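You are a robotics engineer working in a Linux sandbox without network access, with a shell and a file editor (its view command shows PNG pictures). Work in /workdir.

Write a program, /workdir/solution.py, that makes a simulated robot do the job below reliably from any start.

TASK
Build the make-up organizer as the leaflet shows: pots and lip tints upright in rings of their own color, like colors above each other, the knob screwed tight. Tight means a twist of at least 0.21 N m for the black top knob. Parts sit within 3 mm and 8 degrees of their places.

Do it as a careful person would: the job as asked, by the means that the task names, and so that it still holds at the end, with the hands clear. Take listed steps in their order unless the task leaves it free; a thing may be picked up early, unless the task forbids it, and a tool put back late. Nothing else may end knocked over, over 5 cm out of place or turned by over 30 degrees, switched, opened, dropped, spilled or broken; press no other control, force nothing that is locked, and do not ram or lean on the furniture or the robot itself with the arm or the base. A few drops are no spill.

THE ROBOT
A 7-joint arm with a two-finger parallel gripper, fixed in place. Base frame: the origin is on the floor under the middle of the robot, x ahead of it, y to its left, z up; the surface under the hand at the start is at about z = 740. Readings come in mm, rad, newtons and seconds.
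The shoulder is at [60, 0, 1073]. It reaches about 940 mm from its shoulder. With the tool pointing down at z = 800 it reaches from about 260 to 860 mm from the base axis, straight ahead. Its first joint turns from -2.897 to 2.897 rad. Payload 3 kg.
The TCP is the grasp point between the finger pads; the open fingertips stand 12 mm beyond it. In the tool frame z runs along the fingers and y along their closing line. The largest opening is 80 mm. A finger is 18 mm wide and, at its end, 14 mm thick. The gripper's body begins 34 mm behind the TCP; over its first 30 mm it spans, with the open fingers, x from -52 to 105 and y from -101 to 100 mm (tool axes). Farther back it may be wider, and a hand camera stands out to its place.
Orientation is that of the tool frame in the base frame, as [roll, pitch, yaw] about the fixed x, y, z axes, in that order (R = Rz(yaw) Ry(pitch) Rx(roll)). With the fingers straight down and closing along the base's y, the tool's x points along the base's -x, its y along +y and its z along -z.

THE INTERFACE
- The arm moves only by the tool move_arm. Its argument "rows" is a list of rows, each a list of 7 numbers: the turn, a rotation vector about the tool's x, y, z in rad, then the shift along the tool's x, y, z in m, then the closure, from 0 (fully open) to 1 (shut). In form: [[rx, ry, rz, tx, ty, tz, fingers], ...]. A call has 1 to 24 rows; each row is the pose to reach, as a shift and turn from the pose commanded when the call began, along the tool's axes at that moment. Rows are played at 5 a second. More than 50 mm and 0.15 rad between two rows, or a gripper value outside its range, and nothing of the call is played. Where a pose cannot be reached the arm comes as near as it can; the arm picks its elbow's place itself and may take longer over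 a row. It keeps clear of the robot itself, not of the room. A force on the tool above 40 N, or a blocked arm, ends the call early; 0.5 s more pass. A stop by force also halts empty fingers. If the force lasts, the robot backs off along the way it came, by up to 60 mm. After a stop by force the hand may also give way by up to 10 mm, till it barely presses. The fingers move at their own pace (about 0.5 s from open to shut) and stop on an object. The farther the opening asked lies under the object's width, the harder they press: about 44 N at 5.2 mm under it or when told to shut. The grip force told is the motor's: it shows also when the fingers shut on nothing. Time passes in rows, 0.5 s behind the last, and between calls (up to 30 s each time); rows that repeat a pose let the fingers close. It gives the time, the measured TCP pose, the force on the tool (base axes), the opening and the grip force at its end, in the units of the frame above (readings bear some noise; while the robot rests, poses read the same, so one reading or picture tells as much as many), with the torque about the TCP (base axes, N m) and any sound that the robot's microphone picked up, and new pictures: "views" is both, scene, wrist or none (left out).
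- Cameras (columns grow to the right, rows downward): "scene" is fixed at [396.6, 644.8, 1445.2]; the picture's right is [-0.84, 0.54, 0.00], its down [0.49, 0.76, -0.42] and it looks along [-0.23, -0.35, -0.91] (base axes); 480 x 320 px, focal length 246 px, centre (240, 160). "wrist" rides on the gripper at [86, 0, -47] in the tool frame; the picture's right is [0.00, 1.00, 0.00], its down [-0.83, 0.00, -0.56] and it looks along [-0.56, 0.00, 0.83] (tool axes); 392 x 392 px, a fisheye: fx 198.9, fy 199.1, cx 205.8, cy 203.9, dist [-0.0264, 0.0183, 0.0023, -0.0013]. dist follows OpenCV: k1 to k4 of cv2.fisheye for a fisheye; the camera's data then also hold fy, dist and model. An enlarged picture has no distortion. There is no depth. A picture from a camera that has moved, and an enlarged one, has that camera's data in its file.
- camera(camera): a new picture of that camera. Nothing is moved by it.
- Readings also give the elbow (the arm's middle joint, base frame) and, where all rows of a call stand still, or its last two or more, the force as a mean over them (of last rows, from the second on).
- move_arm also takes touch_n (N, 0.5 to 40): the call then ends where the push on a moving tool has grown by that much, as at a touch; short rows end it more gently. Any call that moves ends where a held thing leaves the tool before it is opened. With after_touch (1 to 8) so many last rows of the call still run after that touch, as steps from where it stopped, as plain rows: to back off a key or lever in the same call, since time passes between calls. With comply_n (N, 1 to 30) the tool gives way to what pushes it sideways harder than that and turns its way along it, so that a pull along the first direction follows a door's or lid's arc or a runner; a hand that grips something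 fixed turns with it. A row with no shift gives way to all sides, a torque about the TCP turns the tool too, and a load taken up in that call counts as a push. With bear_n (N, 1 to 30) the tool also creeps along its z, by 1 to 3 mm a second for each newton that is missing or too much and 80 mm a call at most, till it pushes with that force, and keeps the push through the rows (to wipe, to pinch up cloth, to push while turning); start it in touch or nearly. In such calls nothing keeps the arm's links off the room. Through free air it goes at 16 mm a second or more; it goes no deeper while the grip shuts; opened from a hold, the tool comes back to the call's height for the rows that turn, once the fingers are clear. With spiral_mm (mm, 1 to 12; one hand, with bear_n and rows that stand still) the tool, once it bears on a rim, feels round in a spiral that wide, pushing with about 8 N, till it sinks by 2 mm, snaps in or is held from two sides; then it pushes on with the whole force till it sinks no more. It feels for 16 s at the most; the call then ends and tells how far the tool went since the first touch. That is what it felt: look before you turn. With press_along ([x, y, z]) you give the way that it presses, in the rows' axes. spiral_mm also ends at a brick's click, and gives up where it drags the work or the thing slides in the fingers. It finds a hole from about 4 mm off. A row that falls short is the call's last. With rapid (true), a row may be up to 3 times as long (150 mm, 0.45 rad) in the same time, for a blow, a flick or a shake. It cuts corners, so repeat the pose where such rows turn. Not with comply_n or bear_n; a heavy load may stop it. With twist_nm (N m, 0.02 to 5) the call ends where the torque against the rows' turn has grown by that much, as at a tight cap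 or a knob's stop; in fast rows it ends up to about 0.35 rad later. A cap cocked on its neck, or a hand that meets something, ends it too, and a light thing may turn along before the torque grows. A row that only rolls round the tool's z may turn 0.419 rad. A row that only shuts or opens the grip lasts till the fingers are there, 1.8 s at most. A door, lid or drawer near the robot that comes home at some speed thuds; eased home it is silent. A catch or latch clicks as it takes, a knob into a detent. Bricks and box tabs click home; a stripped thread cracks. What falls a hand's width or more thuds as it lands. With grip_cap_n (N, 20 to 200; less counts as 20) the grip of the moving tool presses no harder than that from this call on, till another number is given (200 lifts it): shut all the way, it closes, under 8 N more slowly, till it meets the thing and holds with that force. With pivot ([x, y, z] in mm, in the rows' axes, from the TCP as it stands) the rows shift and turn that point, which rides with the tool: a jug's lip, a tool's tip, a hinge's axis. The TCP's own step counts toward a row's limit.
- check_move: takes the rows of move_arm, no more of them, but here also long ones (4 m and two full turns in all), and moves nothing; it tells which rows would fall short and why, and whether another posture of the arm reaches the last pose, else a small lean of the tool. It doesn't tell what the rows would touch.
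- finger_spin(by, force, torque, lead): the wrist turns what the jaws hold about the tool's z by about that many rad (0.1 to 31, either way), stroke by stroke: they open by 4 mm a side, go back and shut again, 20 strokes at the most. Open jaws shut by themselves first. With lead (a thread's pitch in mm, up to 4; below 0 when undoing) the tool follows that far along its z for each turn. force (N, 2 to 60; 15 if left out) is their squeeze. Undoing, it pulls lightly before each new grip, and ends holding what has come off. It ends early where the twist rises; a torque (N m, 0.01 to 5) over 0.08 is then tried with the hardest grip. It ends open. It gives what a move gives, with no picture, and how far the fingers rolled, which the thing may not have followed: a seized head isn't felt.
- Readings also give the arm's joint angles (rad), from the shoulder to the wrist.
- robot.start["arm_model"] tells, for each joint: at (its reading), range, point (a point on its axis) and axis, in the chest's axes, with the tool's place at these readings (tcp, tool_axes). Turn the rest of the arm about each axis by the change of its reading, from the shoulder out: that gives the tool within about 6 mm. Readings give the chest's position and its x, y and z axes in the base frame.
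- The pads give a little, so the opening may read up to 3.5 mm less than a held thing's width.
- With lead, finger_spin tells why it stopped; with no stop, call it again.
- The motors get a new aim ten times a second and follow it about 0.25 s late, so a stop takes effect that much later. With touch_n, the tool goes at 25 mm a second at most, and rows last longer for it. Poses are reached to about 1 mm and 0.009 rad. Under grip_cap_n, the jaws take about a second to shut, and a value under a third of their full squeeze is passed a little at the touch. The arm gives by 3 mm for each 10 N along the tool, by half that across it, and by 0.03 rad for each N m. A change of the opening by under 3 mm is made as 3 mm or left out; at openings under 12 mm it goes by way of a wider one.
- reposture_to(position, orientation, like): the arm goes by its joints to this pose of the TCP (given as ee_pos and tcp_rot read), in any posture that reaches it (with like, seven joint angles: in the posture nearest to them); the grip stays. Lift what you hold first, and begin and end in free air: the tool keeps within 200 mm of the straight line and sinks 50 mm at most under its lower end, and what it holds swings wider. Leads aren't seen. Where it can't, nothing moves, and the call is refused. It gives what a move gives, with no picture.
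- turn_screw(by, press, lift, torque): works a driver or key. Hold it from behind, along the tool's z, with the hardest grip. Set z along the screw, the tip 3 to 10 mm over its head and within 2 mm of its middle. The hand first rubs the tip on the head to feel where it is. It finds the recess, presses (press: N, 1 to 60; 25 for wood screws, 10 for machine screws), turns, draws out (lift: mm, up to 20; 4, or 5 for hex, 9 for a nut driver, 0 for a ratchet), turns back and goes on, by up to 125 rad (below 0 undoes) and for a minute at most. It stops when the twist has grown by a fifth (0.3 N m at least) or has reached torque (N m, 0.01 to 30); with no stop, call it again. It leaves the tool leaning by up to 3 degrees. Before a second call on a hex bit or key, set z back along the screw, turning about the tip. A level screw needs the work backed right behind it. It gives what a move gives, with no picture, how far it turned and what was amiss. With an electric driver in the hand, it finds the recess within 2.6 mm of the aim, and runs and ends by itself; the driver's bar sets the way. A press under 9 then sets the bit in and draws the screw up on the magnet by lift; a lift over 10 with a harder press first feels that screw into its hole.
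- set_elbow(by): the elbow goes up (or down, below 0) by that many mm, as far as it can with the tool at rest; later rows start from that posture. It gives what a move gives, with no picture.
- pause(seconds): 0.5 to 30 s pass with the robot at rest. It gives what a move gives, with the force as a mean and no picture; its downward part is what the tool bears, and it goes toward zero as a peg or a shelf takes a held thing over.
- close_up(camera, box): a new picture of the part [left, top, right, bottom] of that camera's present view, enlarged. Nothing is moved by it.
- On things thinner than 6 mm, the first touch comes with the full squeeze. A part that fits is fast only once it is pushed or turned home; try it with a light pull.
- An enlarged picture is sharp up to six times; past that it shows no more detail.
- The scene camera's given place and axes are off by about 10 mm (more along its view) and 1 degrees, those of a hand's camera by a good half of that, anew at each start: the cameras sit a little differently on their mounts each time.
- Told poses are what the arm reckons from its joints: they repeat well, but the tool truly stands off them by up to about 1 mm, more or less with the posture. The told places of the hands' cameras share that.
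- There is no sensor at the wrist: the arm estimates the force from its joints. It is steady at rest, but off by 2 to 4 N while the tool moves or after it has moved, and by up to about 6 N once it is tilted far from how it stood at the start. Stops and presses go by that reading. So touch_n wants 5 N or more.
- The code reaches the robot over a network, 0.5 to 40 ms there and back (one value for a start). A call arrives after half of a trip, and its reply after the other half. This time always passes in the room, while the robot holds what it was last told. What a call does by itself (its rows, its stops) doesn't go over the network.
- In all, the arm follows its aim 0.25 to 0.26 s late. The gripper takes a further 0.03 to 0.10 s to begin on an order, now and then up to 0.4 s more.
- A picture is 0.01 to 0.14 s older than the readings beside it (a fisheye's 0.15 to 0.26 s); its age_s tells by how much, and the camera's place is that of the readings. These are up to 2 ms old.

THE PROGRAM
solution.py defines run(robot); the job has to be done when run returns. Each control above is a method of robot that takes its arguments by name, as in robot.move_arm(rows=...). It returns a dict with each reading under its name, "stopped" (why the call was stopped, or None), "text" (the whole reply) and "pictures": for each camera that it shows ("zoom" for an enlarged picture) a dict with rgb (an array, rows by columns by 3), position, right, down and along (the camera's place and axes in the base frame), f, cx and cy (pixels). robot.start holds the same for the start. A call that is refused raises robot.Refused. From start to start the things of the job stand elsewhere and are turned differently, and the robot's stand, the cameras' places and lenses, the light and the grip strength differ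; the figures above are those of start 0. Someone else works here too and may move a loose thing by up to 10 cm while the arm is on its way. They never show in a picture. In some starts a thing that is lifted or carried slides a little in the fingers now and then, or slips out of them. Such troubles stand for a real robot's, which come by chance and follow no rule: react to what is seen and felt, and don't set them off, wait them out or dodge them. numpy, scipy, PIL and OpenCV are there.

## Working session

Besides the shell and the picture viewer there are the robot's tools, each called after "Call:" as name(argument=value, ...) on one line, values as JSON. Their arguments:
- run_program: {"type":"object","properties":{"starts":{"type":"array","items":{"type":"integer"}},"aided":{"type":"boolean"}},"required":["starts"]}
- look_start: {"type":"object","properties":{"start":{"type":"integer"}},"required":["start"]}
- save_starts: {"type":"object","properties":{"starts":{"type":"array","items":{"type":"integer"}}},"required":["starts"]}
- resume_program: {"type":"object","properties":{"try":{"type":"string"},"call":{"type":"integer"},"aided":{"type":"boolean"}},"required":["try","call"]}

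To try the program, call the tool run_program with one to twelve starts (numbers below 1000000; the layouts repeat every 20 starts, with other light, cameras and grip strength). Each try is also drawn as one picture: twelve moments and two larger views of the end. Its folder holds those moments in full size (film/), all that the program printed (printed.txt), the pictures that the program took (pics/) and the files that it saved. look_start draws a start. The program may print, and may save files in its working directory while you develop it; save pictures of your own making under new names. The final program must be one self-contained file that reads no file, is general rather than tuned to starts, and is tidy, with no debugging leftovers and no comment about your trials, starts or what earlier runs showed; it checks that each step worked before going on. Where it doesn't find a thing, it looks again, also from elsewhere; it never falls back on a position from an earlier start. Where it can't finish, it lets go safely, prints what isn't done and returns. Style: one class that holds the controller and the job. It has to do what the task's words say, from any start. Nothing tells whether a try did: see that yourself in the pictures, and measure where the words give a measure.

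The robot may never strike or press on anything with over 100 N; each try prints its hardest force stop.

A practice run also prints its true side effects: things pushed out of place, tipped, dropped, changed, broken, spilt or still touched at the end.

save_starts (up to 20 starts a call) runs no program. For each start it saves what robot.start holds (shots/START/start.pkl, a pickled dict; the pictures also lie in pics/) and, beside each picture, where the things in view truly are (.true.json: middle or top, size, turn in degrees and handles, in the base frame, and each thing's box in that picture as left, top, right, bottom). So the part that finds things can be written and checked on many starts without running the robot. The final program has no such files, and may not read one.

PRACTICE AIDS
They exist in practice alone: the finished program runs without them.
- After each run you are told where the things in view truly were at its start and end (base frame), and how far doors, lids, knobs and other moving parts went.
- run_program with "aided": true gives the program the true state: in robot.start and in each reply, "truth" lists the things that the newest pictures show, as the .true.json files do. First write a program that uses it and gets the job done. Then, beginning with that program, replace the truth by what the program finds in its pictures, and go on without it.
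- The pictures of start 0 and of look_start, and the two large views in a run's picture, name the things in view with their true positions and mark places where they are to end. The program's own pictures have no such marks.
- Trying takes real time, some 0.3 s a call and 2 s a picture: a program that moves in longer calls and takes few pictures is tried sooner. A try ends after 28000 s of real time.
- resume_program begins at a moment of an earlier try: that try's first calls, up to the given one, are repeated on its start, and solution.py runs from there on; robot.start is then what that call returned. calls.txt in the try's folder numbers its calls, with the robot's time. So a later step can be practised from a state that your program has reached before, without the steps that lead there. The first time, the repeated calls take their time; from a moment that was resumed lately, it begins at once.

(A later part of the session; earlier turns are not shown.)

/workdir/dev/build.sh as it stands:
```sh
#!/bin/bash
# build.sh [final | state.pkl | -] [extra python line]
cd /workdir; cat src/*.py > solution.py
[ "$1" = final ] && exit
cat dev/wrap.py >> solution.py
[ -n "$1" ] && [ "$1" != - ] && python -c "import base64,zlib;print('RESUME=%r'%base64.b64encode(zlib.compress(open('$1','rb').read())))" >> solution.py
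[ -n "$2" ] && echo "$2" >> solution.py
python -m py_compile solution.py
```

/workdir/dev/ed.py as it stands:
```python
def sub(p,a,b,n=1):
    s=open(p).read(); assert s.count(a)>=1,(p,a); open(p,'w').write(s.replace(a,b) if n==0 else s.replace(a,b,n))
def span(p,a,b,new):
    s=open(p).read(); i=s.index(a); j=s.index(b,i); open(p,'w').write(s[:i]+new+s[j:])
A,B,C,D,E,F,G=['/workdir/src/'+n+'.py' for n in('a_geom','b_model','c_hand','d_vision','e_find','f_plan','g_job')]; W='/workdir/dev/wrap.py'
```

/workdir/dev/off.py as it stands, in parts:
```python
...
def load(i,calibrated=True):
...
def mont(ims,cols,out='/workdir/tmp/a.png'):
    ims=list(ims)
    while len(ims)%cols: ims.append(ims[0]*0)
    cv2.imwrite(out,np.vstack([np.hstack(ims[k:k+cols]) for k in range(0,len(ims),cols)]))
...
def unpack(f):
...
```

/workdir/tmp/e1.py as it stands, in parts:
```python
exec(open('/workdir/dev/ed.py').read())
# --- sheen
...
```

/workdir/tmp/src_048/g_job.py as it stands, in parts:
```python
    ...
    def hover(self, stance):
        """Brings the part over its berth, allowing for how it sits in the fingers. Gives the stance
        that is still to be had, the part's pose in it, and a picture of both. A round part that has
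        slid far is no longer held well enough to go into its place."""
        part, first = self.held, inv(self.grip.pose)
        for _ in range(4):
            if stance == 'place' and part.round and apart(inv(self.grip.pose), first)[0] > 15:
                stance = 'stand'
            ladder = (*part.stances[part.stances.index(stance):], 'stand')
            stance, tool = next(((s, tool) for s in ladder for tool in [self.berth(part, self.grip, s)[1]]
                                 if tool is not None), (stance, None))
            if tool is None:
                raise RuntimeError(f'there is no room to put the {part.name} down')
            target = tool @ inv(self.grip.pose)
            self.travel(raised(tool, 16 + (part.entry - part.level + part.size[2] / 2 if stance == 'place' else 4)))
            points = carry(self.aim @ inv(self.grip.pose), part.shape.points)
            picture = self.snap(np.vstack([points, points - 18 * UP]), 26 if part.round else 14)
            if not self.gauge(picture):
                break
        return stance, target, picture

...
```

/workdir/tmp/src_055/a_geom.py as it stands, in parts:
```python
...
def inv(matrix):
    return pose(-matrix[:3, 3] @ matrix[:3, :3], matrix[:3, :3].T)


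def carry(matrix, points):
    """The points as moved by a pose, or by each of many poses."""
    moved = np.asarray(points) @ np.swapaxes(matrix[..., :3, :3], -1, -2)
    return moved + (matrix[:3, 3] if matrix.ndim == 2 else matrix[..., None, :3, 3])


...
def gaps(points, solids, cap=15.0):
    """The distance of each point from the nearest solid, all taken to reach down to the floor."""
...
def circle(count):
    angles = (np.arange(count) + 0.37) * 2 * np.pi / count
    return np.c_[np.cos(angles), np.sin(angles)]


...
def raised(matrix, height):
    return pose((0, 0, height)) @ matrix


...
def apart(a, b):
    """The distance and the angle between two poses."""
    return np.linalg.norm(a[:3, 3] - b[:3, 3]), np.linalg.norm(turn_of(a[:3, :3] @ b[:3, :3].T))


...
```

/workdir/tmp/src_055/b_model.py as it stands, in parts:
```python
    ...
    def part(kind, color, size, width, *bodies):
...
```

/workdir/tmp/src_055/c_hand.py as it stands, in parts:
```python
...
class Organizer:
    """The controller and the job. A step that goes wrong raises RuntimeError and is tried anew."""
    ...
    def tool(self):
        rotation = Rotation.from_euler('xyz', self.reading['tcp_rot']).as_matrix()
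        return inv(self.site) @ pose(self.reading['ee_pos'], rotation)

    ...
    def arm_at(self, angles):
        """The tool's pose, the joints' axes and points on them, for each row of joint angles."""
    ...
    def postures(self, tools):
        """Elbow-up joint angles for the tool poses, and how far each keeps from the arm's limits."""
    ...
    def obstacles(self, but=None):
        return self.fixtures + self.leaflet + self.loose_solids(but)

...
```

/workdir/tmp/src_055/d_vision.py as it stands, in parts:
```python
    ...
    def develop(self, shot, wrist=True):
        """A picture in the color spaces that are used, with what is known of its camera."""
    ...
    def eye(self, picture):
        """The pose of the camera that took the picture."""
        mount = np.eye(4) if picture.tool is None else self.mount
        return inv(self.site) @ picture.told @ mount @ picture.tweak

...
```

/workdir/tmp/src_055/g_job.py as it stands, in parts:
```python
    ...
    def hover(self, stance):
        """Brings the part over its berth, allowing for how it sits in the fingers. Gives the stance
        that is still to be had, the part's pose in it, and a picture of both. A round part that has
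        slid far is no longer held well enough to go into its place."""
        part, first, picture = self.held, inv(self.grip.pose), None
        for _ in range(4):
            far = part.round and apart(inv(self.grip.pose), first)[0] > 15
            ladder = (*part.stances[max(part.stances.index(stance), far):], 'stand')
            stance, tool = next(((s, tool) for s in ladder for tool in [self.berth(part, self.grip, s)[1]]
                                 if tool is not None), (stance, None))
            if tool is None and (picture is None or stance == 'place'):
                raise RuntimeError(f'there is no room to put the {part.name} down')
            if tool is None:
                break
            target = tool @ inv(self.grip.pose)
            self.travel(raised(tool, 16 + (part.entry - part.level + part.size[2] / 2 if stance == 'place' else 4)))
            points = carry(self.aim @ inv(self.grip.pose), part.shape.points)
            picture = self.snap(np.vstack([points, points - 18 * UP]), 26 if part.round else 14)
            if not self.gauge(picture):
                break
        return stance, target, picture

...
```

Call:
run_program(starts=[1049,1024,1035,1057,1022,1114], aided=true)

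```text
start 1049: the program ran to its end; ended at 1090 s after 513 calls; force stops 1, the hardest at 49 N; side effects: none; picture: runs/062_start1049/film.png
truly, at the start (base frame, mm): long side rail middle [297.0, 651.0, 767.0], turned 45.0 degrees; white divider middle [187.0, 541.0, 775.0], turned 45.0 degrees; long side rail middle [322.0, 626.0, 767.0], turned 45.0 degrees; white divider middle [212.0, 516.0, 775.0], turned 45.0 degrees; long side rail middle [346.0, 601.0, 767.0], turned 45.0 degrees; white divider middle [237.0, 491.0, 775.0], turned 45.0 degrees; long side rail middle [371.0, 576.0, 767.0], turned 45.0 degrees; white divider middle [262.0, 467.0, 775.0], turned 45.0 degrees; red blush pot middle [678.0, 260.0, 756.0], turned -53.0 degrees; pink blush pot middle [447.0, 242.0, 768.0], turned -45.0 degrees; orange blush pot middle [540.0, 181.0, 768.0], turned -78.0 degrees; purple blush pot middle [502.0, 308.0, 768.0], turned 122.0 degrees; round upper tier middle [620.0, 352.0, 763.0], turned 45.0 degrees; brass collar middle [496.0, 570.0, 759.0], turned 133.0 degrees; red lip tint middle [235.0, 371.0, 775.0], turned 79.0 degrees; pink lip tint middle [408.0, 202.0, 775.0], turned -26.0 degrees
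truly, at the end (base frame, mm): long side rail middle [371.0, 370.0, 781.0], turned 135.0 degrees; white divider middle [398.0, 458.0, 789.0], turned 135.0 degrees; long side rail middle [485.0, 370.0, 781.0], turned 45.0 degrees; white divider middle [458.0, 457.0, 789.0], turned 45.0 degrees; long side rail middle [485.0, 484.0, 781.0], turned -45.0 degrees; white divider middle [458.0, 398.0, 789.0], turned 135.0 degrees; long side rail middle [371.0, 485.0, 781.0], turned 45.0 degrees; white divider middle [398.0, 398.0, 789.0], turned 45.0 degrees; red blush pot middle [428.0, 369.0, 782.0], turned 66.0 degrees; pink blush pot middle [486.0, 427.0, 782.0], turned -60.0 degrees; orange blush pot middle [429.0, 487.0, 782.0], turned -33.0 degrees; purple blush pot middle [369.0, 428.0, 782.0], turned 46.0 degrees; round upper tier middle [428.0, 428.0, 829.0], turned -45.0 degrees; brass collar middle [428.0, 428.0, 847.0], turned 63.0 degrees; red lip tint middle [429.0, 383.0, 857.0], turned 29.0 degrees; pink lip tint middle [473.0, 428.0, 857.0], turned -92.0 degrees
The organizer is built.
calls 513 sim 1090s wall 1569s in calls 1261s; missed 0 slid 0 fail 0

start 1024: the program ran to its end; ended at 1143 s after 539 calls; force stops 0; side effects: mo lip orange is still touched; picture: runs/062_start1024/film.png
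truly, at the start (base frame, mm): long side rail middle [720.0, 150.0, 767.0], turned 0.0 degrees; white divider middle [565.0, 150.0, 775.0], turned 0.0 degrees; long side rail middle [720.0, 115.0, 767.0], turned 0.0 degrees; white divider middle [565.0, 115.0, 775.0], turned 0.0 degrees; long side rail middle [720.0, 80.0, 767.0], turned 0.0 degrees; white divider middle [565.0, 80.0, 775.0], turned 0.0 degrees; long side rail middle [720.0, 45.0, 767.0], turned 0.0 degrees; white divider middle [565.0, 45.0, 775.0], turned 0.0 degrees; red blush pot middle [679.0, -408.0, 756.0], turned 32.0 degrees; pink blush pot middle [480.0, -260.0, 756.0], turned -91.0 degrees; orange blush pot middle [522.0, -414.0, 756.0], turned -11.0 degrees; purple blush pot middle [615.0, -245.0, 768.0], turned -90.0 degrees; round upper tier middle [737.0, -290.0, 763.0], turned 0.0 degrees; red lip tint middle [530.0, -229.0, 787.0], turned 56.0 degrees; pink lip tint middle [526.0, -290.0, 787.0], turned 123.0 degrees; orange lip tint middle [479.0, -57.0, 775.0], turned 14.0 degrees
truly, at the end (base frame, mm): long side rail middle [574.0, -101.0, 781.0], turned -90.0 degrees; white divider middle [698.0, -100.0, 789.0], turned 0.0 degrees; long side rail middle [655.0, -19.0, 781.0], turned 180.0 degrees; white divider middle [655.0, -56.0, 789.0], turned -90.0 degrees; long side rail middle [654.0, -181.0, 781.0], turned 180.0 degrees; white divider middle [655.0, -143.0, 789.0], turned 90.0 degrees; long side rail middle [736.0, -101.0, 781.0], turned -90.0 degrees; white divider middle [612.0, -101.0, 789.0], turned 0.0 degrees; red blush pot middle [614.0, -142.0, 782.0], turned 100.0 degrees; pink blush pot middle [697.0, -142.0, 782.0], turned 31.0 degrees; orange blush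 pot middle [697.0, -58.0, 782.0], turned -11.0 degrees; purple blush pot middle [614.0, -58.0, 782.0], turned -180.0 degrees; round upper tier middle [655.0, -101.0, 829.0], turned -90.0 degrees; brass collar middle [655.0, -100.0, 847.0], turned -7.0 degrees; red lip tint middle [623.0, -132.0, 857.0], turned 77.0 degrees; pink lip tint middle [687.0, -133.0, 857.0], turned 94.0 degrees
Trying again: the red pot is not where it was.
> 0.8) and self.move(part, stance)
                                               ~~~~~~~~~^^^^^^^^^^^^^^
  File "solution.py", line 1617, in move
    self.deliver(stance)
    ~~~~~~~~~~~~^^^^^^^^
  File "solution.py", line 1581, in deliver
    stance, target, picture = self.hover(stance if shift or stance != 'place' else 'stand')
                              ~~~~~~~~~~^^^^^^^^^^^^^^^^^^^^^^^^^^^^^^^^^^^^^^^^^^^^^^^^^^^
  File "solution.py", line 1818, in hover
    r=super().hover(stance); T=s.aim; s.log('hover',r[0],r[1][:3,3].round(),f'lean {np.arcsin(T[2,0]):.2f} head {np.degrees(np.arctan2(-T[0,1],T[1,1])):.0f}'); return r
  File "solution.py", line 1491, in hover
    ladder = (*part.stances[max(part.stances.index(stance), far):], 'stand')
               ~~~~~~~~~~~~^^^^^^^^^^^^^^^^^^^^^^^^^^^^^^^^^^^^^^^
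TypeError: slice indices must be integers or None or have an __index__ method

calls 539 sim 1143s wall 1641s in calls 1355s; missed 1 slid 3 fail 1

start 1035: the program ran to its end; ended at 1543 s after 815 calls; force stops 1, the hardest at 40 N; side effects: none; picture: runs/062_start1035/film.png
truly, at the start (base frame, mm): long side rail middle [262.0, 686.0, 767.0], turned 45.0 degrees; white divider middle [152.0, 576.0, 775.0], turned 45.0 degrees; long side rail middle [286.0, 661.0, 767.0], turned 45.0 degrees; white divider middle [177.0, 552.0, 775.0], turned 45.0 degrees; long side rail middle [311.0, 636.0, 767.0], turned 45.0 degrees; white divider middle [202.0, 527.0, 775.0], turned 45.0 degrees; long side rail middle [336.0, 612.0, 767.0], turned 45.0 degrees; white divider middle [226.0, 502.0, 775.0], turned 45.0 degrees; red blush pot middle [606.0, 230.0, 756.0], turned -156.0 degrees; pink blush pot middle [424.0, 272.0, 768.0], turned 130.0 degrees; orange blush pot middle [500.0, 238.0, 768.0], turned 95.0 degrees; purple blush pot middle [501.0, 334.0, 768.0], turned -45.0 degrees; round upper tier middle [616.0, 392.0, 763.0], turned -33.0 degrees; brass collar middle [535.0, 494.0, 759.0], turned 135.0 degrees; red lip tint middle [250.0, 485.0, 787.0], turned -64.0 degrees; pink lip tint middle [378.0, 243.0, 775.0], turned 132.0 degrees
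truly, at the end (base frame, mm): long side rail middle [336.0, 406.0, 781.0], turned 135.0 degrees; long side rail middle [450.0, 405.0, 781.0], turned 45.0 degrees; white divider middle [423.0, 494.0, 789.0], turned -135.0 degrees; long side rail middle [450.0, 520.0, 781.0], turned -45.0 degrees; white divider middle [423.0, 433.0, 789.0], turned 135.0 degrees; long side rail middle [335.0, 521.0, 781.0], turned 45.0 degrees; white divider middle [362.0, 433.0, 789.0], turned 45.0 degrees; red blush pot middle [393.0, 404.0, 782.0], turned 114.0 degrees; pink blush pot middle [452.0, 464.0, 782.0], turned 145.0 degrees; orange blush pot middle [393.0, 523.0, 782.0], turned 144.0 degrees; purple blush pot middle [333.0, 463.0, 782.0], turned -45.0 degrees; round upper tier middle [392.0, 464.0, 829.0], turned -45.0 degrees; brass collar middle [564.0, 574.0, 750.0], turned 47.0 degrees; red lip tint middle [44.0, 688.0, 775.0], turned -33.0 degrees; pink lip tint middle [378.0, 243.0, 775.0], turned 132.0 degrees; orange lip tint middle [260.0, 352.0, 775.0], turned -22.0 degrees
Trying again: the orange pot is not where it was.
Trying again: the orange pot slipped out of the fingers.
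Trying again: the brass collar slipped out of the fingers.
Trying again: the brass collar cannot be gripped.
Trying again: the brass collar cannot be gripped.
Trying again: the brass collar cannot be gripped.
Trying again: a move was cut short: stopped in row 20: the arm was blocked; the commanded pose is now the measured one.
Trying again: a move was cut short: stopped in row 2: the arm was blocked (forearm on something outside); the commanded pose is now the measured one.
Trying again: a move was cut short: stopped in row 18: the arm was blocked (forearm on something outside); the commanded pose is now the measured one.
Trying again: a move was cut short: stopped in row 19: the arm was blocked (forearm on something outside); the commanded pose is now the measured one.
ABORTED
calls 815 sim 1543s wall 1883s in calls 1365s; missed 0 slid 0 fail 1

start 1057: the program ran to its end; ended at 1029 s after 508 calls; force stops 0; side effects: none; picture: runs/062_start1057/film.png
truly, at the start (base frame, mm): long side rail middle [368.0, 721.0, 767.0], turned 45.0 degrees; white divider middle [258.0, 612.0, 775.0], turned 45.0 degrees; long side rail middle [392.0, 697.0, 767.0], turned 45.0 degrees; white divider middle [283.0, 587.0, 775.0], turned 45.0 degrees; long side rail middle [417.0, 672.0, 767.0], turned 45.0 degrees; white divider middle [308.0, 562.0, 775.0], turned 45.0 degrees; long side rail middle [442.0, 647.0, 767.0], turned 45.0 degrees; white divider middle [332.0, 537.0, 775.0], turned 45.0 degrees; red blush pot middle [735.0, 325.0, 756.0], turned -55.0 degrees; pink blush pot middle [407.0, 334.0, 756.0], turned -129.0 degrees; orange blush pot middle [637.0, 257.0, 768.0], turned 60.0 degrees; purple blush pot middle [474.0,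 261.0, 756.0], turned -110.0 degrees; round upper tier middle [691.0, 422.0, 763.0], turned 45.0 degrees; brass collar middle [621.0, 587.0, 759.0], turned 3.0 degrees; red lip tint middle [267.0, 476.0, 775.0], turned 164.0 degrees; pink lip tint middle [323.0, 428.0, 775.0], turned 77.0 degrees
truly, at the end (base frame, mm): long side rail middle [557.0, 442.0, 781.0], turned 45.0 degrees; white divider middle [469.0, 529.0, 789.0], turned 135.0 degrees; long side rail middle [442.0, 441.0, 781.0], turned 135.0 degrees; white divider middle [469.0, 469.0, 789.0], turned -135.0 degrees; long side rail middle [557.0, 556.0, 781.0], turned 135.0 degrees; white divider middle [530.0, 529.0, 789.0], turned 45.0 degrees; long side rail middle [442.0, 556.0, 781.0], turned 45.0 degrees; white divider middle [529.0, 468.0, 789.0], turned -45.0 degrees; pink blush pot middle [559.0, 499.0, 782.0], turned -9.0 degrees; orange blush pot middle [500.0, 559.0, 782.0], turned 119.0 degrees; purple blush pot middle [439.0, 499.0, 782.0], turned 85.0 degrees; round upper tier middle [500.0, 499.0, 829.0], turned -45.0 degrees; brass collar middle [500.0, 498.0, 847.0], turned -24.0 degrees; red lip tint middle [500.0, 454.0, 857.0], turned 164.0 degrees; pink lip tint middle [545.0, 499.0, 857.0], turned 57.0 degrees; orange lip tint middle [500.0, 544.0, 857.0], turned 85.0 degrees
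The organizer is built.
calls 508 sim 1029s wall 1505s in calls 1215s; missed 0 slid 0 fail 0

start 1022: the program ran to its end; ended at 1060 s after 518 calls; force stops 0; side effects: none; picture: runs/062_start1022/film.png
truly, at the start (base frame, mm): long side rail middle [262.0, 686.0, 767.0], turned 45.0 degrees; white divider middle [152.0, 576.0, 775.0], turned 45.0 degrees; long side rail middle [286.0, 661.0, 767.0], turned 45.0 degrees; white divider middle [177.0, 552.0, 775.0], turned 45.0 degrees; long side rail middle [311.0, 636.0, 767.0], turned 45.0 degrees; white divider middle [202.0, 527.0, 775.0], turned 45.0 degrees; long side rail middle [336.0, 612.0, 767.0], turned 45.0 degrees; white divider middle [226.0, 502.0, 775.0], turned 45.0 degrees; red blush pot middle [523.0, 276.0, 768.0], turned -45.0 degrees; pink blush pot middle [338.0, 259.0, 756.0], turned -29.0 degrees; orange blush pot middle [471.0, 170.0, 768.0], turned -133.0 degrees; purple blush pot middle [479.0, 320.0, 768.0], turned 161.0 degrees; round upper tier middle [600.0, 397.0, 763.0], turned 28.0 degrees; brass collar middle [424.0, 609.0, 759.0], turned -119.0 degrees; red lip tint middle [237.0, 370.0, 775.0], turned -28.0 degrees; pink lip tint middle [384.0, 220.0, 775.0], turned 43.0 degrees
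truly, at the end (base frame, mm): long side rail middle [449.0, 405.0, 781.0], turned -135.0 degrees; white divider middle [363.0, 493.0, 789.0], turned 135.0 degrees; long side rail middle [336.0, 405.0, 781.0], turned -45.0 degrees; white divider middle [362.0, 433.0, 789.0], turned -135.0 degrees; long side rail middle [450.0, 520.0, 781.0], turned -45.0 degrees; white divider middle [423.0, 432.0, 789.0], turned -45.0 degrees; long side rail middle [336.0, 520.0, 781.0], turned 45.0 degrees; white divider middle [424.0, 494.0, 789.0], turned 45.0 degrees; pink blush pot middle [452.0, 463.0, 782.0], turned 136.0 degrees; orange blush pot middle [392.0, 523.0, 782.0], turned 46.0 degrees; purple blush pot middle [333.0, 463.0, 782.0], turned 71.0 degrees; round upper tier middle [393.0, 463.0, 829.0], turned -45.0 degrees; brass collar middle [392.0, 464.0, 847.0], turned -114.0 degrees; red lip tint middle [394.0, 418.0, 857.0], turned -43.0 degrees; pink lip tint middle [437.0, 463.0, 857.0], turned 103.0 degrees; orange lip tint middle [393.0, 508.0, 857.0], turned -35.0 degrees
Trying again: the black knob is not where it was.
The organizer is built.
calls 518 sim 1060s wall 1527s in calls 1240s; missed 0 slid 0 fail 1

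start 1114: the program ran to its end; ended at 1084 s after 521 calls; force stops 0; side effects: none; picture: runs/062_start1114/film.png
truly, at the start (base frame, mm): long side rail middle [332.0, 686.0, 767.0], turned 45.0 degrees; white divider middle [223.0, 576.0, 775.0], turned 45.0 degrees; long side rail middle [357.0, 661.0, 767.0], turned 45.0 degrees; white divider middle [247.0, 552.0, 775.0], turned 45.0 degrees; long side rail middle [382.0, 636.0, 767.0], turned 45.0 degrees; white divider middle [272.0, 527.0, 775.0], turned 45.0 degrees; long side rail middle [406.0, 612.0, 767.0], turned 45.0 degrees; white divider middle [297.0, 502.0, 775.0], turned 45.0 degrees; red blush pot middle [661.0, 234.0, 756.0], turned -120.0 degrees; pink blush pot middle [482.0, 277.0, 768.0], turned -45.0 degrees; orange blush pot middle [627.0, 168.0, 756.0], turned 89.0 degrees; purple blush pot middle [537.0, 332.0, 768.0], turned -45.0 degrees; round upper tier middle [655.0, 387.0, 763.0], turned 45.0 degrees; brass collar middle [505.0, 632.0, 759.0], turned -99.0 degrees; red lip tint middle [207.0, 470.0, 775.0], turned 2.0 degrees; pink lip tint middle [390.0, 281.0, 775.0], turned 150.0 degrees
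truly, at the end (base frame, mm): long side rail middle [521.0, 520.0, 781.0], turned 135.0 degrees; white divider middle [434.0, 493.0, 789.0], turned 135.0 degrees; long side rail middle [406.0, 405.0, 781.0], turned 135.0 degrees; white divider middle [494.0, 432.0, 789.0], turned -45.0 degrees; long side rail middle [520.0, 405.0, 781.0], turned 45.0 degrees; white divider middle [494.0, 494.0, 789.0], turned 45.0 degrees; long side rail middle [406.0, 520.0, 781.0], turned 45.0 degrees; white divider middle [433.0, 433.0, 789.0], turned 44.0 degrees; red blush pot middle [464.0, 405.0, 782.0], turned 165.0 degrees; pink blush pot middle [523.0, 464.0, 782.0], turned 15.0 degrees; orange blush pot middle [464.0, 523.0, 782.0], turned 45.0 degrees; purple blush pot middle [404.0, 464.0, 782.0], turned -90.0 degrees; round upper tier middle [464.0, 463.0, 829.0], turned -45.0 degrees; brass collar middle [463.0, 462.0, 847.0], turned -100.0 degrees; red lip tint middle [464.0, 418.0, 857.0], turned 2.0 degrees; pink lip tint middle [509.0, 464.0, 857.0], turned 149.0 degrees
The organizer is built.
calls 521 sim 1084s wall 1613s in calls 1264s; missed 0 slid 0 fail 0
```

```bash
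cd /workdir && dev/build.sh final; cat dev/lg.sh; dev/lg.sh 055 | cut -c1-170 | head -50
```

```text
#!/bin/bash
# lg.sh NNN [from [to]] : the unusual lines of the logs
for d in /workdir/runs/$1*; do echo "== ${d##*/}"; python - $d/log.txt ${2:-0} ${3:-99999} <<'P'
import sys,re
n=0
for l in open(sys.argv[1]):
    l=re.sub(r' +',' ',l.strip()).replace('walnut ','').replace('white ','').replace('-0. ','0 ').replace('-0.]','0]').replace('[ ','[').replace(' ]',']').replace('np.float64','')
    k=int(re.match(r'\[?(\d+)',l)[1])
    if not int(sys.argv[2])<=k<=int(sys.argv[3]): continue
    if re.search(r'confirm .* ok sup 0\.[5-9]|hover|settle|== deliv.*True|PLAN .* place risk|calibrate 0.[6-9]|leaflet|took|holders|spot_base|reposture|PLAN .* none|finger_spin|DRAG|held thing left',l): continue
    if re.search(r' align sup 0\.[4-9]',l) or re.search(r'gauge sup 0\.[5-9]',l): continue
    if re.search(r' (locate|rate) .* 0\.[5-9]\d* ',l): continue
    m=re.search(r'height \[(\S+) (\S+) (\S+?)\]',l)
    if m and (abs(float(m[3]))<1.5 or 18<float(m[3])<21): continue
    l=re.sub(r' wide .*?\] \[.*?\]| F \[.*| \d+\.\ds$| t\d+(?= )|; the commanded.*','',l); l=re.sub(r'(\.\d)\d{6,}',r'\1',l)
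    print(l[:150])
P
done
== 055*Traceback (most recent call last):
  File "<stdin>", line 3, in <module>
FileNotFoundError: [Errno 2] No such file or directory: '/workdir/runs/055*/log.txt'
```

```bash
cd /workdir && python - <<'E'
exec(open('/workdir/dev/ed.py').read())
sub(G,"""            far = part.round and apart(inv(self.grip.pose), first)[0] > 15
            ladder = (*part.stances[max(part.stances.index(stance), far):], 'stand')
""","""            if stance == 'place' and part.round and apart(inv(self.grip.pose), first)[0] > 15:
                stance = 'stand'
            ladder = (*part.stances[part.stances.index(stance):], 'stand')
""")
E
dev/build.sh final; grep -E "leaflet" runs/062_start1035/log.txt; awk '/delivered tier/{f=1} f' runs/062_start1035/log.txt | grep -vE "height|settle|align|gauge|track_base|DRAG.*False" | sed 's/  */ /g' | cut -c1-150 | head -70
```

```text
  83 t128 leaflet 209 0.02
 428 t731 == delivered tier place True 
 430 t731 PLAN brass collar place risk 8.6 w22 at [-0. -0. 10.] lean -0.00 head 0 1.1s
 433 t739 confirm brass collar ok sup 0.82 match 0.62 d [0.2 0.4 0. ] -1
 436 t743 took 21.1 
 [438 move_arm] stopped in row 8: the held thing left the tool; the commanded pose is now the measured one | None | 
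 438 t746 !! TROUBLE RuntimeError('the brass collar slipped out of the fingers')
 461 t783 locate brass collar 0.49 [29. 30.5 77.2] ax[ 0.01 -0. 1. ] yaw8.4 TRUE[ 37.4 14.6 -10.4] tilt 0/1 3.9s
 472 t802 locate brass collar 0.41 [28.9 32. 75.4] ax[0.08 0.03 1. ] yaw0.4 TRUE[-18.8 -38.2 2.1] tilt 0/5 1.3s
 472 t802 PLAN brass collar place none 0.1s
 472 t802 PLAN brass collar stand none 0.1s
 472 t802 PLAN brass collar lie none 0.1s
 472 t802 PLAN brass collar upend none 0.1s
 472 t802 plan_drag None None None 13.4s
 472 t802 PLAN brass collar place none 0.1s
 472 t802 PLAN brass collar stand none 0.1s
 472 t802 PLAN brass collar lie none 0.1s
 472 t802 PLAN brass collar upend none 0.1s
 472 t802 plan_drag None None None 13.3s
 473 t802 PLAN black knob stand risk 7.8 w30 at [-0. -0. 6.3] lean -0.00 head 30 2.5s
 476 t841 confirm black knob ok sup 0.66 match 0.58 d [0.3 0.5 0. ] 0
 479 t845 took 28.2 
 483 t852 hover stand [ 85. -225. 11.] lean -0.01 head 30
 [495 reposture] [0.443, 0.625, -0.009, 1.297, 0.192, 1.398, -2.361]
 498 t876 locate black knob 0.63 [ 84.7 -226. 11. ] ax[0. 0. 1.] yaw-47.5 2.6s
 498 t876 == delivered black knob stand False [ 84.7 -226. 11. ] ax[0. 0. 1.] yaw-47.5
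 498 t876 PLAN brass collar place none 0.1s
 498 t876 PLAN brass collar stand none 0.1s
 498 t876 PLAN brass collar lie none 0.1s
 498 t876 PLAN brass collar upend none 0.1s
 498 t876 plan_drag None None None 13.5s
 498 t876 PLAN brass collar place none 0.1s
 498 t876 PLAN brass collar stand none 0.1s
 498 t876 PLAN brass collar lie none 0.1s
 498 t876 PLAN brass collar upend none 0.1s
 498 t876 plan_drag None None None 13.3s
 499 t876 PLAN red tint stand risk 5.5 w19 at [-0. -0. 9.3] lean -0.00 head -60 6.4s
 503 t922 confirm red tint ok sup 0.77 match 0.49 d [0. 0.8 0. ] -1
 506 t926 took 18.9 
 510 t934 hover stand [-87. 405. 23.] lean 0.00 head -30
 524 t954 locate red tint 0.71 [-86.2 405.4 23.1] ax[-0. 0. 1.] yaw27.3 TRUE[ 0.2 -0.8 -1.1] tilt 0/0 0.3s
 524 t954 == delivered red tint stand False [-86.2 405.4 23.1] ax[-0. 0. 1.] yaw27.3
 524 t954 PLAN brass collar place none 0.1s
 524 t954 PLAN brass collar stand none 0.1s
 524 t954 PLAN brass collar lie none 0.1s
 524 t954 PLAN brass collar upend none 0.1s
 524 t954 plan_drag None None None 13.3s
 524 t954 PLAN brass collar place none 0.1s
 524 t954 PLAN brass collar stand none 0.1s
 524 t954 PLAN brass collar lie none 0.1s
 524 t954 PLAN brass collar upend none 0.1s
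 524 t954 plan_drag None None None 13.4s
 524 t954 !! TROUBLE RuntimeError('the brass collar cannot be gripped')
 [542 reposture] [1.321, 0.218, -0.016, 1.944, -0.288, 1.033, 1.852]
 550 t1028 locate brass collar 0.44 [32.2 30.4 75.9] ax[-0.11 -0.22 -0.97] yaw10.1 TRUE[-0.8 43.6 -2. ] tilt 0/166 4.5s
 561 t1048 locate brass collar 0.39 [31.6 31. 74.7] ax[-0.13 -0.23 -0.97] yaw9.5 TRUE[ 15.6 -40.2 -7.1] tilt 0/165 1.3s
 561 t1048 PLAN brass collar place none 0.0s
 561 t1048 PLAN brass collar stand none 0.0s
 561 t1048 PLAN brass collar lie none 0.0s
 561 t1048 PLAN brass collar upend none 0.0s
 561 t1048 plan_drag None None None 4.5s
 561 t1048 PLAN brass collar place none 0.0s
 561 t1048 PLAN brass collar stand none 0.0s
 561 t1048 PLAN brass collar lie none 0.0s
 561 t1048 PLAN brass collar upend none 0.0s
 561 t1048 plan_drag None None None 4.5s
 561 t1048 !! TROUBLE RuntimeError('the brass collar cannot be gripped')
 [582 reposture] [1.323, 0.223, -0.023, 1.939, -0.284, 1.033, 1.848]
 587 t1110 locate brass collar 0.42 [33. 30.9 75.5] ax[ 0.21 -0.15 -0.97] yaw83.1 TRUE[-32.2 30.7 -3.6] tilt 0/165 4.3s
 598 t1128 locate brass collar 0.39 [31.4 31. 74.8] ax[-0.11 -0.23 -0.96] yaw132.1 TRUE[ 38.3 -16.6 -12.7] tilt 0/165 1.7s
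 598 t1128 PLAN brass collar place none 0.0s
```

View /workdir/runs/062_start1035/film.png

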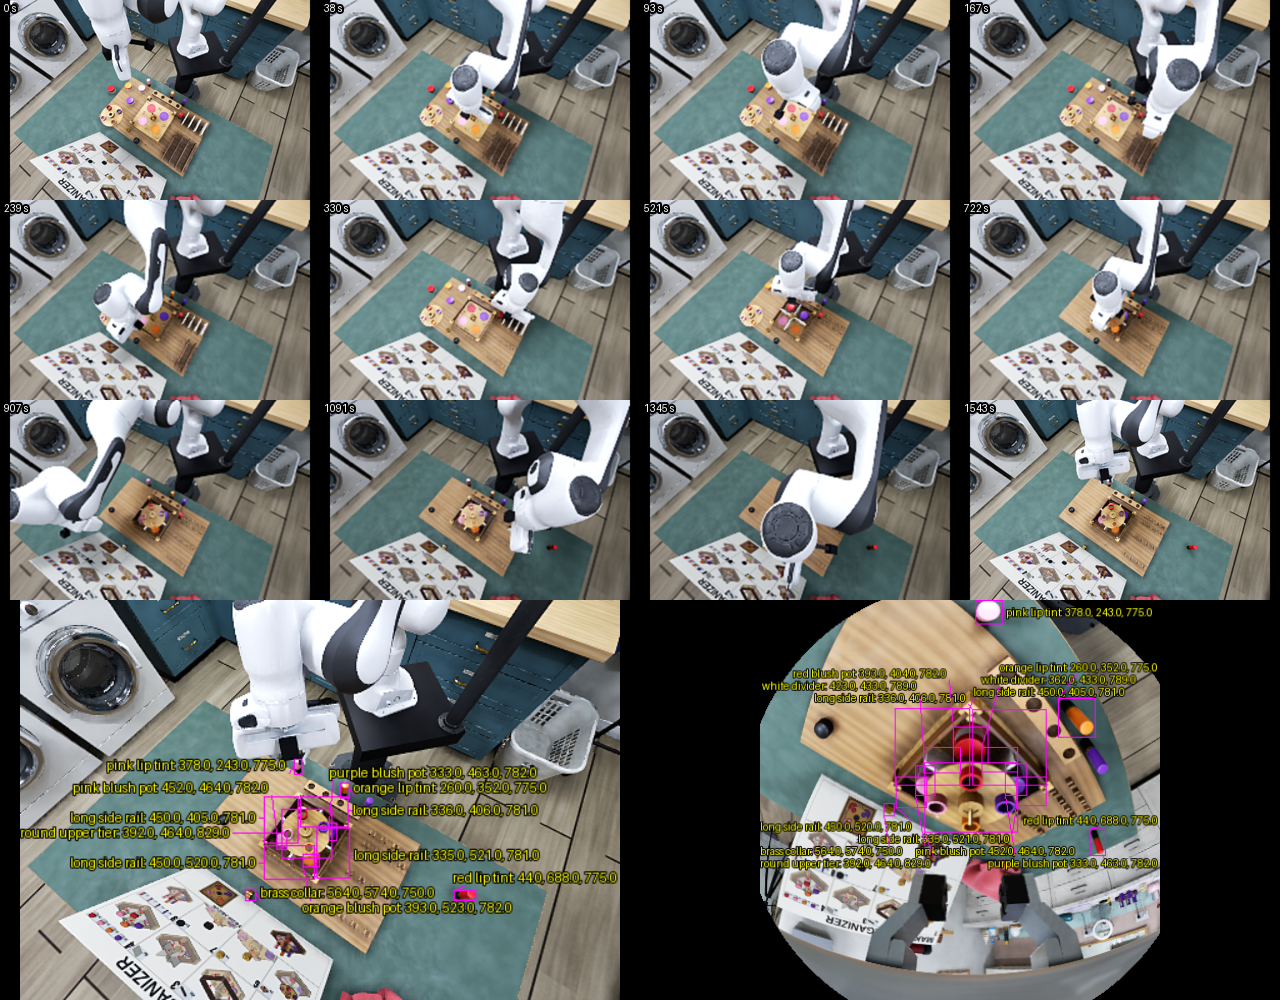

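```bash
cd /workdir && awk '/^ 598 /{f=1} f' runs/062_start1035/log.txt | grep -vE "height|settle|align|gauge|DRAG.*False|PLAN.*none" | sed 's/  */ /g' | cut -c1-170 | head -40; ls runs/062_start1035/*.pkl | tail -8; ls runs/062_start1035/pics | tail -24 | tr '\n' ' '; tail -40 runs/062_start1035/calls.txt | tr '\n' ';'
```

```text
 598 t1128 locate brass collar 0.39 [31.4 31. 74.8] ax[-0.11 -0.23 -0.96] yaw132.1 TRUE[ 38.3 -16.6 -12.7] tilt 0/165 1.7s
 598 t1128 plan_drag None None None 4.7s
 598 t1128 plan_drag None None None 4.5s
 598 t1128 !! TROUBLE RuntimeError('the brass collar cannot be gripped')
 609 t1153 track_base [np.float64(0.56), np.float64(0.56)] [-1.3 0.5 77.1] ax[-0. -0. 1.] yaw-0.5 -> [-1.1 1.3 -0.1] ax[-0. -0. 1.] yaw-0.5
 622 t1183 locate brass collar 0.45 [31.7 30.4 75.7] ax[0.09 0.26 0.96] yaw-146.3 TRUE[-30.9 30.2 -3.5] tilt 0/16 4.3s
 633 t1202 locate brass collar 0.37 [29.8 32.4 74.7] ax[0.25 0.01 0.97] yaw154.8 TRUE[ 37.2 -18.7 -12.6] tilt 0/14 1.6s
 633 t1202 locate brass collar 0.35 [-65. -33.5 55. ] ax[-0.09 0.99 -0.07] yaw-174.7 TRUE[-13. -17.5 28.5] tilt 0/94 4.2s
 644 t1222 locate brass collar 0 None 0.9s
 644 t1222 locate brass collar 0.22 [51.4 51.2 61.7] ax[ 0.88 -0.47 0.02] yaw62.1 TRUE[-16.1 9.5 27.2] tilt 0/89 4.1s
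 656 t1245 locate brass collar 0.13 [53.2 49.9 51.3] ax[0.22 0.09 0.97] yaw1.5 TRUE[13.9 -8.2 17.5] tilt 0/14 1.8s
 [658 reposture] [1.435, 0.026, -0.382, 2.278, -0.094, 0.604, 0.339]
 [667 reposture] [0.696, 0.398, 0.01, 1.679, 0.047, 1.056, 1.859]
 [675 reposture] [0.555, 0.41, 0.047, 1.672, -0.014, 1.012, -3.323]
 744 t1402 locate brass collar 0.51 [199.4 -43.1 -1. ] ax[ 0.03 -1. -0. ] yaw1.7 9.8s
 756 t1431 locate brass collar 0.68 [199.5 -42.5 -1.4] ax[-0.02 1. 0. ] yaw-178.8 TRUE[-1.6 -0.7 -0.2] tilt 90/90 1.0s
 757 t1431 PLAN brass collar lie risk 9.5 w14.0 at [-2.3 -0. 9.2] lean 0.63 head -179 0.8s
 [759 move_arm] stopped in row 20: the arm was blocked; the commanded pose is now the measured one | None | 
 759 t1443 !! TROUBLE RuntimeError('a move was cut short: stopped in row 20: the arm was blocked; the commanded pose is now the measured one')
 769 t1458 track_base [np.float64(0.55), np.float64(0.55)] [-0.4 0. 77.2] ax[-0. -0. 1.] yaw-0.4 -> [-0.4 0.4 -0.1] ax[-0. -0. 1.] yaw-0.5
 770 t1458 PLAN brass collar lie risk 9.5 w14.0 at [-2.3 -0. 9.2] lean 0.63 head -179 0.9s
 773 t1468 confirm brass collar ok sup 0.72 match 0.54 d [ 1.3 0.8 -0. ] 15
 [775 move_arm] stopped in row 2: the arm was blocked (forearm on something outside); the commanded pose is now the measured one | None | 
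 775 t1470 !! TROUBLE RuntimeError('a move was cut short: stopped in row 2: the arm was blocked (forearm on something outside); the commanded pose is now the measured one
 [778 reposture] [0.867, 0.243, -0.017, 2.178, -0.117, 0.084, -2.997]
 787 t1490 track_base [np.float64(0.63), np.float64(0.62)] [-0.5 0.7 77.1] ax[ 0. -0. 1.] yaw-0.1 -> [-0.5 1.1 -0.2] ax[ 0. -0. 1.] yaw-0.1
 788 t1490 PLAN brass collar lie risk 9.5 w14.0 at [-2.3 -0. 9.2] lean 0.63 head -179 0.9s
 [790 move_arm] stopped in row 18: the arm was blocked (forearm on something outside); the commanded pose is now the measured one | None | 
 790 t1500 !! TROUBLE RuntimeError('a move was cut short: stopped in row 18: the arm was blocked (forearm on something outside); the commanded pose is now the measured on
 801 t1516 track_base [np.float64(0.63), np.float64(0.63)] [-0.4 0.9 77.1] ax[ 0. -0. 1.] yaw-0.1 -> [-0.5 1.1 -0.2] ax[ 0. -0. 1.] yaw-0.1
 802 t1516 PLAN brass collar lie risk 9.5 w14.0 at [-2.3 -0. 9.2] lean 0.63 head -179 1.0s
 [804 move_arm] stopped in row 19: the arm was blocked (forearm on something outside); the commanded pose is now the measured one | None | 
 804 t1527 !! TROUBLE RuntimeError('a move was cut short: stopped in row 19: the arm was blocked (forearm on something outside); the commanded pose is now the measured on
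 815 t1543 track_base [np.float64(0.63), np.float64(0.62)] [-0.3 0.8 77.1] ax[ 0. -0. 1.] yaw-0.1 -> [-0.5 1.1 -0.2] ax[ 0. -0. 1.] yaw-0.1
runs/062_start1035/0656_locate.pkl
runs/062_start1035/0756_locate.pkl
runs/062_start1035/0769_state.pkl
runs/062_start1035/0773_confirm.pkl
runs/062_start1035/0787_state.pkl
runs/062_start1035/0801_state.pkl
runs/062_start1035/0815_state.pkl
runs/062_start1035/end.pkl
823_zoom.json 823_zoom.png 826_zoom.json 826_zoom.png 830_zoom.json 830_zoom.png 838_zoom.json 838_zoom.png 841_zoom.json 841_zoom.png 844_zoom.json 844_zoom.png 853_zoom.json 853_zoom.png 856_zoom.json 856_zoom.png 859_zoom.json 859_zoom.png 867_zoom.json 867_zoom.png 870_zoom.json 870_zoom.png 873_zoom.json 873_zoom.png 776 1471.2 s move_arm;777 1475.4 s move_arm;778 1476.9 s reposture_to;779 1476.9 s check_move;780 1481.3 s move_arm;781 1481.3 s close_up;782 1481.3 s check_move;783 1485.9 s move_arm;784 1485.9 s close_up;785 1485.9 s check_move;786 1490.5 s move_arm;787 1490.5 s close_up;788 1491.7 s check_move;789 1496.5 s move_arm;790 1500.5 s move_arm;791 1501.8 s move_arm;792 1501.9 s check_move;793 1506.5 s move_arm;794 1507.2 s move_arm;795 1507.2 s close_up;796 1507.3 s check_move;797 1511.8 s move_arm;798 1511.8 s close_up;799 1511.9 s check_move;800 1516.4 s move_arm;801 1516.4 s close_up;802 1517.7 s check_move;803 1522.6 s move_arm;804 1526.7 s move_arm;805 1528.1 s move_arm;806 1528.2 s check_move;807 1532.8 s move_arm;808 1533.8 s move_arm;809 1533.8 s close_up;810 1533.8 s check_move;811 1538.3 s move_arm;812 1538.4 s close_up;813 1538.4 s check_move;814 1543.0 s move_arm;815 1543.0 s close_up;
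```

```bash
cd /workdir && cat > tmp/x1.py <<'E'
exec(open('/workdir/dev/off.py').read())
import json
o,P,d=unpack('runs/062_start1035/0773_confirm.pkl')
m=o.robot.start['arm_model']
q=np.array([o.reading['joint angles']]); T,ax,pt=o.arm_at(q); print(q,o.postures([o.tool()])); print(T[0,:3,3]); print(np.c_[pt[0],ax[0]])
for s in(-125,-80,-40,0,40,80,125): p=pt[0,5]+s*ax[0,5]; print(s,p,gaps(p[None],o.obstacles(),200))
ims=[]
for n in (1004,1001,1006,1018):
    st=pickle.load(open(f'shots/{n}/start.pkl','rb')); o=Organizer(Record(start=st)); p=o.develop(st['pictures']['scene'],False); E=inv(o.eye(p))
    T,ax,pt=o.arm_at(np.array([st['joint angles']])); im=cv2.resize(st['pictures']['scene']['rgb'][:,:,::-1],None,fx=1.5,fy=1.5)
    for s,col in((-125,(255,0,0)),(-45,(255,0,0)),(0,(0,255,0)),(45,(0,0,255)),(125,(0,0,255))):
        c=carry(E,pt[0,5]+s*ax[0,5]); u=(c[:2]/c[2]*p.focal+p.centre)*1.5; cv2.circle(im,tuple(u.astype(int)),3,col,-1)
    ims.append(im)
mont(ims,2)
E
python tmp/x1.py
```

```text
[[ 0.74  0.91  0.02  1.63 -0.81 -0.03 -2.37]] (array([[ 0.89,  0.9 , -0.05,  1.71, -0.07, -0.08, -3.  ]]), array([0.49]))
[195.98 -43.74  52.67]
[[-562.29  -91.74  320.19   -0.     -0.      1.  ]
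 [-562.29  -91.74  320.19    0.04    1.      0.  ]
 [-313.95 -102.66  515.32    0.79   -0.03    0.62]
 [-263.08 -103.27  450.45    0.03    1.      0.02]
 [  24.05 -108.38  182.5     0.57   -0.01   -0.82]
 [  24.05 -108.38  182.5    -0.57    0.71   -0.4 ]
 [ 137.21  -45.16  133.57    0.59    0.01   -0.81]]
-125 [  95.68 -197.5   233.03] [200.]
-80 [  69.89 -165.42  214.84] [180.95]
-40 [  46.97 -136.9   198.67] [147.06]
0 [  24.05 -108.38  182.5 ] [116.7]
40 [  1.13 -79.86 166.33] [92.53]
80 [-21.79 -51.35 150.17] [64.71]
125 [-47.58 -19.26 131.98] [47.98]
```

View /workdir/tmp/a.png

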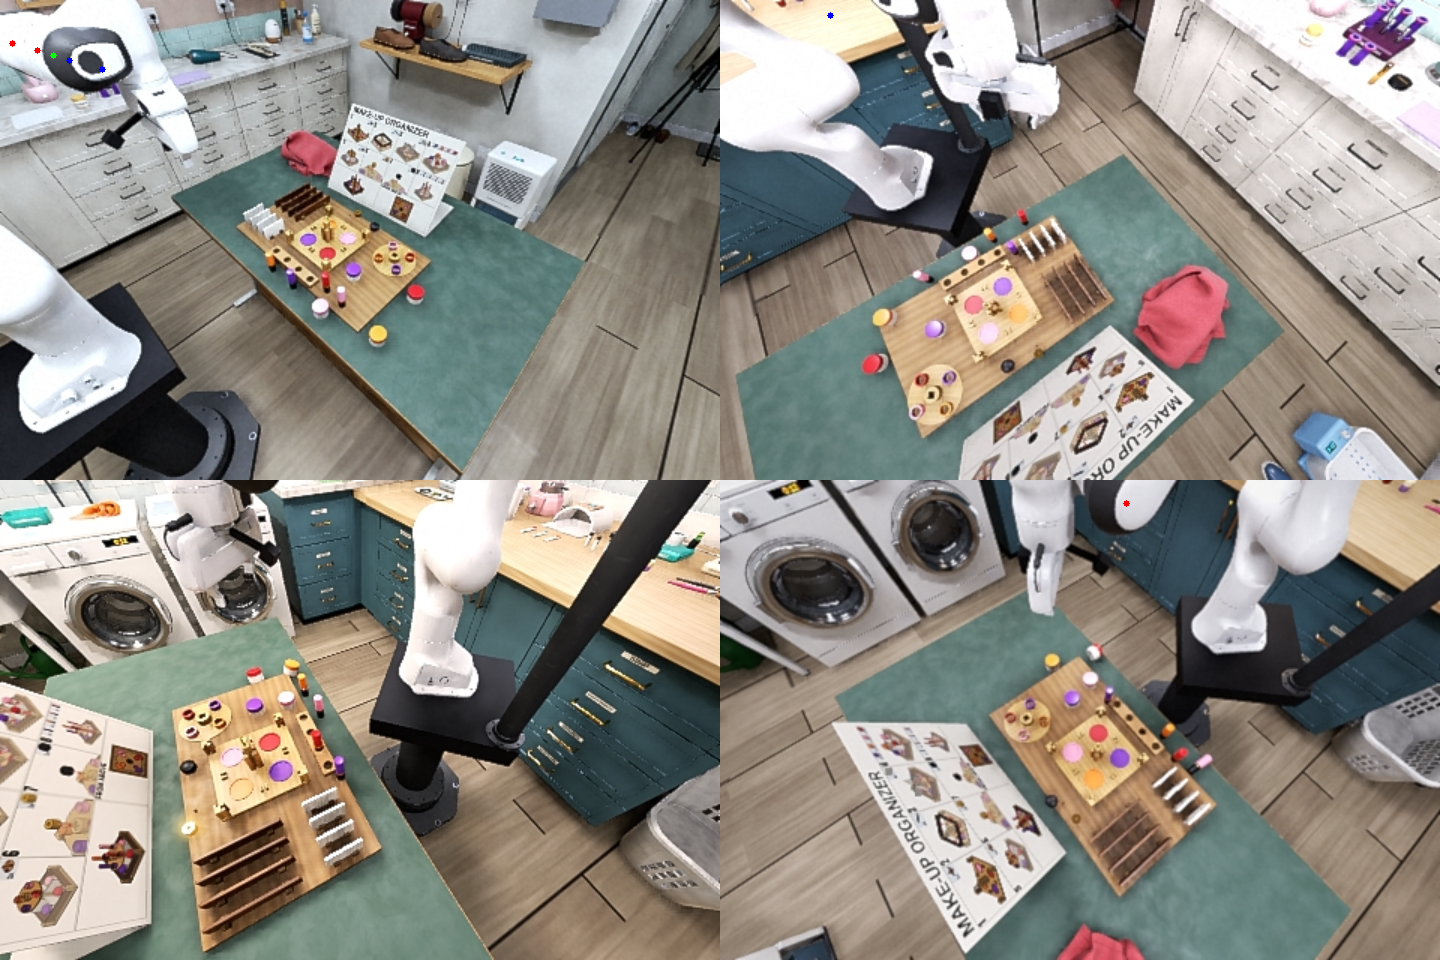

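```bash
cd /workdir && cat > tmp/x2.py <<'E'
exec(open('/workdir/dev/off.py').read())
R=[]
fs=[f for r in('045','046','048','052','062','035','034') for k in('confirm','gauge') for f in glob.glob(f'runs/{r}*/*_{k}.pkl')]
o=None
for f in fs:
    d=pickle.load(open(f,'rb')); st=d['state']
    if o is None: o=Organizer(Record(start=st['start']))
    o.robot=Record(start=st['start'])
    for k in('site','fixtures','reading','leaflet'): setattr(o,k,st[k])
    for p,q in zip(o.parts,st['parts']): vars(p).update(q)
    T=raised(o.tool(),-45); q,m=o.postures([T,o.tool()]); q[1]=o.reading['joint angles']; _,ax,pt=o.arm_at(q)
    s=pt[:,5,None]+np.array([-35,0,40,80,110])[:,None]*ax[:,5,None]; s[1,:,2]-=45
    g=gaps(s,o.obstacles(),200).min(1); R.append((g[0],g[1],f[5:],d['part'],q[0,5]))
R.sort(); print(len(R))
for r in R[:12]: print('%.0f %.0f %s %s %.2f'%r)
R.sort(key=lambda r:r[1])
for r in R[:6]: print('%.0f %.0f %s %s %.2f'%r)
E
timeout 550 python tmp/x2.py
```

```text
2275
18 9 062_start1035/0773_confirm.pkl brass collar -0.13
47 46 048_start238/0937_gauge.pkl pink tint 1.53
47 46 045_start230/0616_gauge.pkl orange tint 1.41
49 32 048_start238/0374_gauge.pkl white divider 1.00
57 63 045_start230/0417_confirm.pkl brass collar 0.39
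80 67 048_start239/0313_gauge.pkl white divider 1.16
81 82 035_start166/1017_gauge.pkl pink tint 0.37
82 70 048_start246/1033_confirm.pkl black knob 0.29
82 83 035_start166/1015_gauge.pkl pink tint 0.40
83 70 048_start246/0996_confirm.pkl black knob 0.30
83 71 048_start246/0959_confirm.pkl black knob 0.30
83 71 048_start246/1107_confirm.pkl black knob 0.30
18 9 062_start1035/0773_confirm.pkl brass collar -0.13
49 32 048_start238/0374_gauge.pkl white divider 1.00
47 46 045_start230/0616_gauge.pkl orange tint 1.41
47 46 048_start238/0937_gauge.pkl pink tint 1.53
57 63 045_start230/0417_confirm.pkl brass collar 0.39
80 67 048_start239/0313_gauge.pkl white divider 1.16
```

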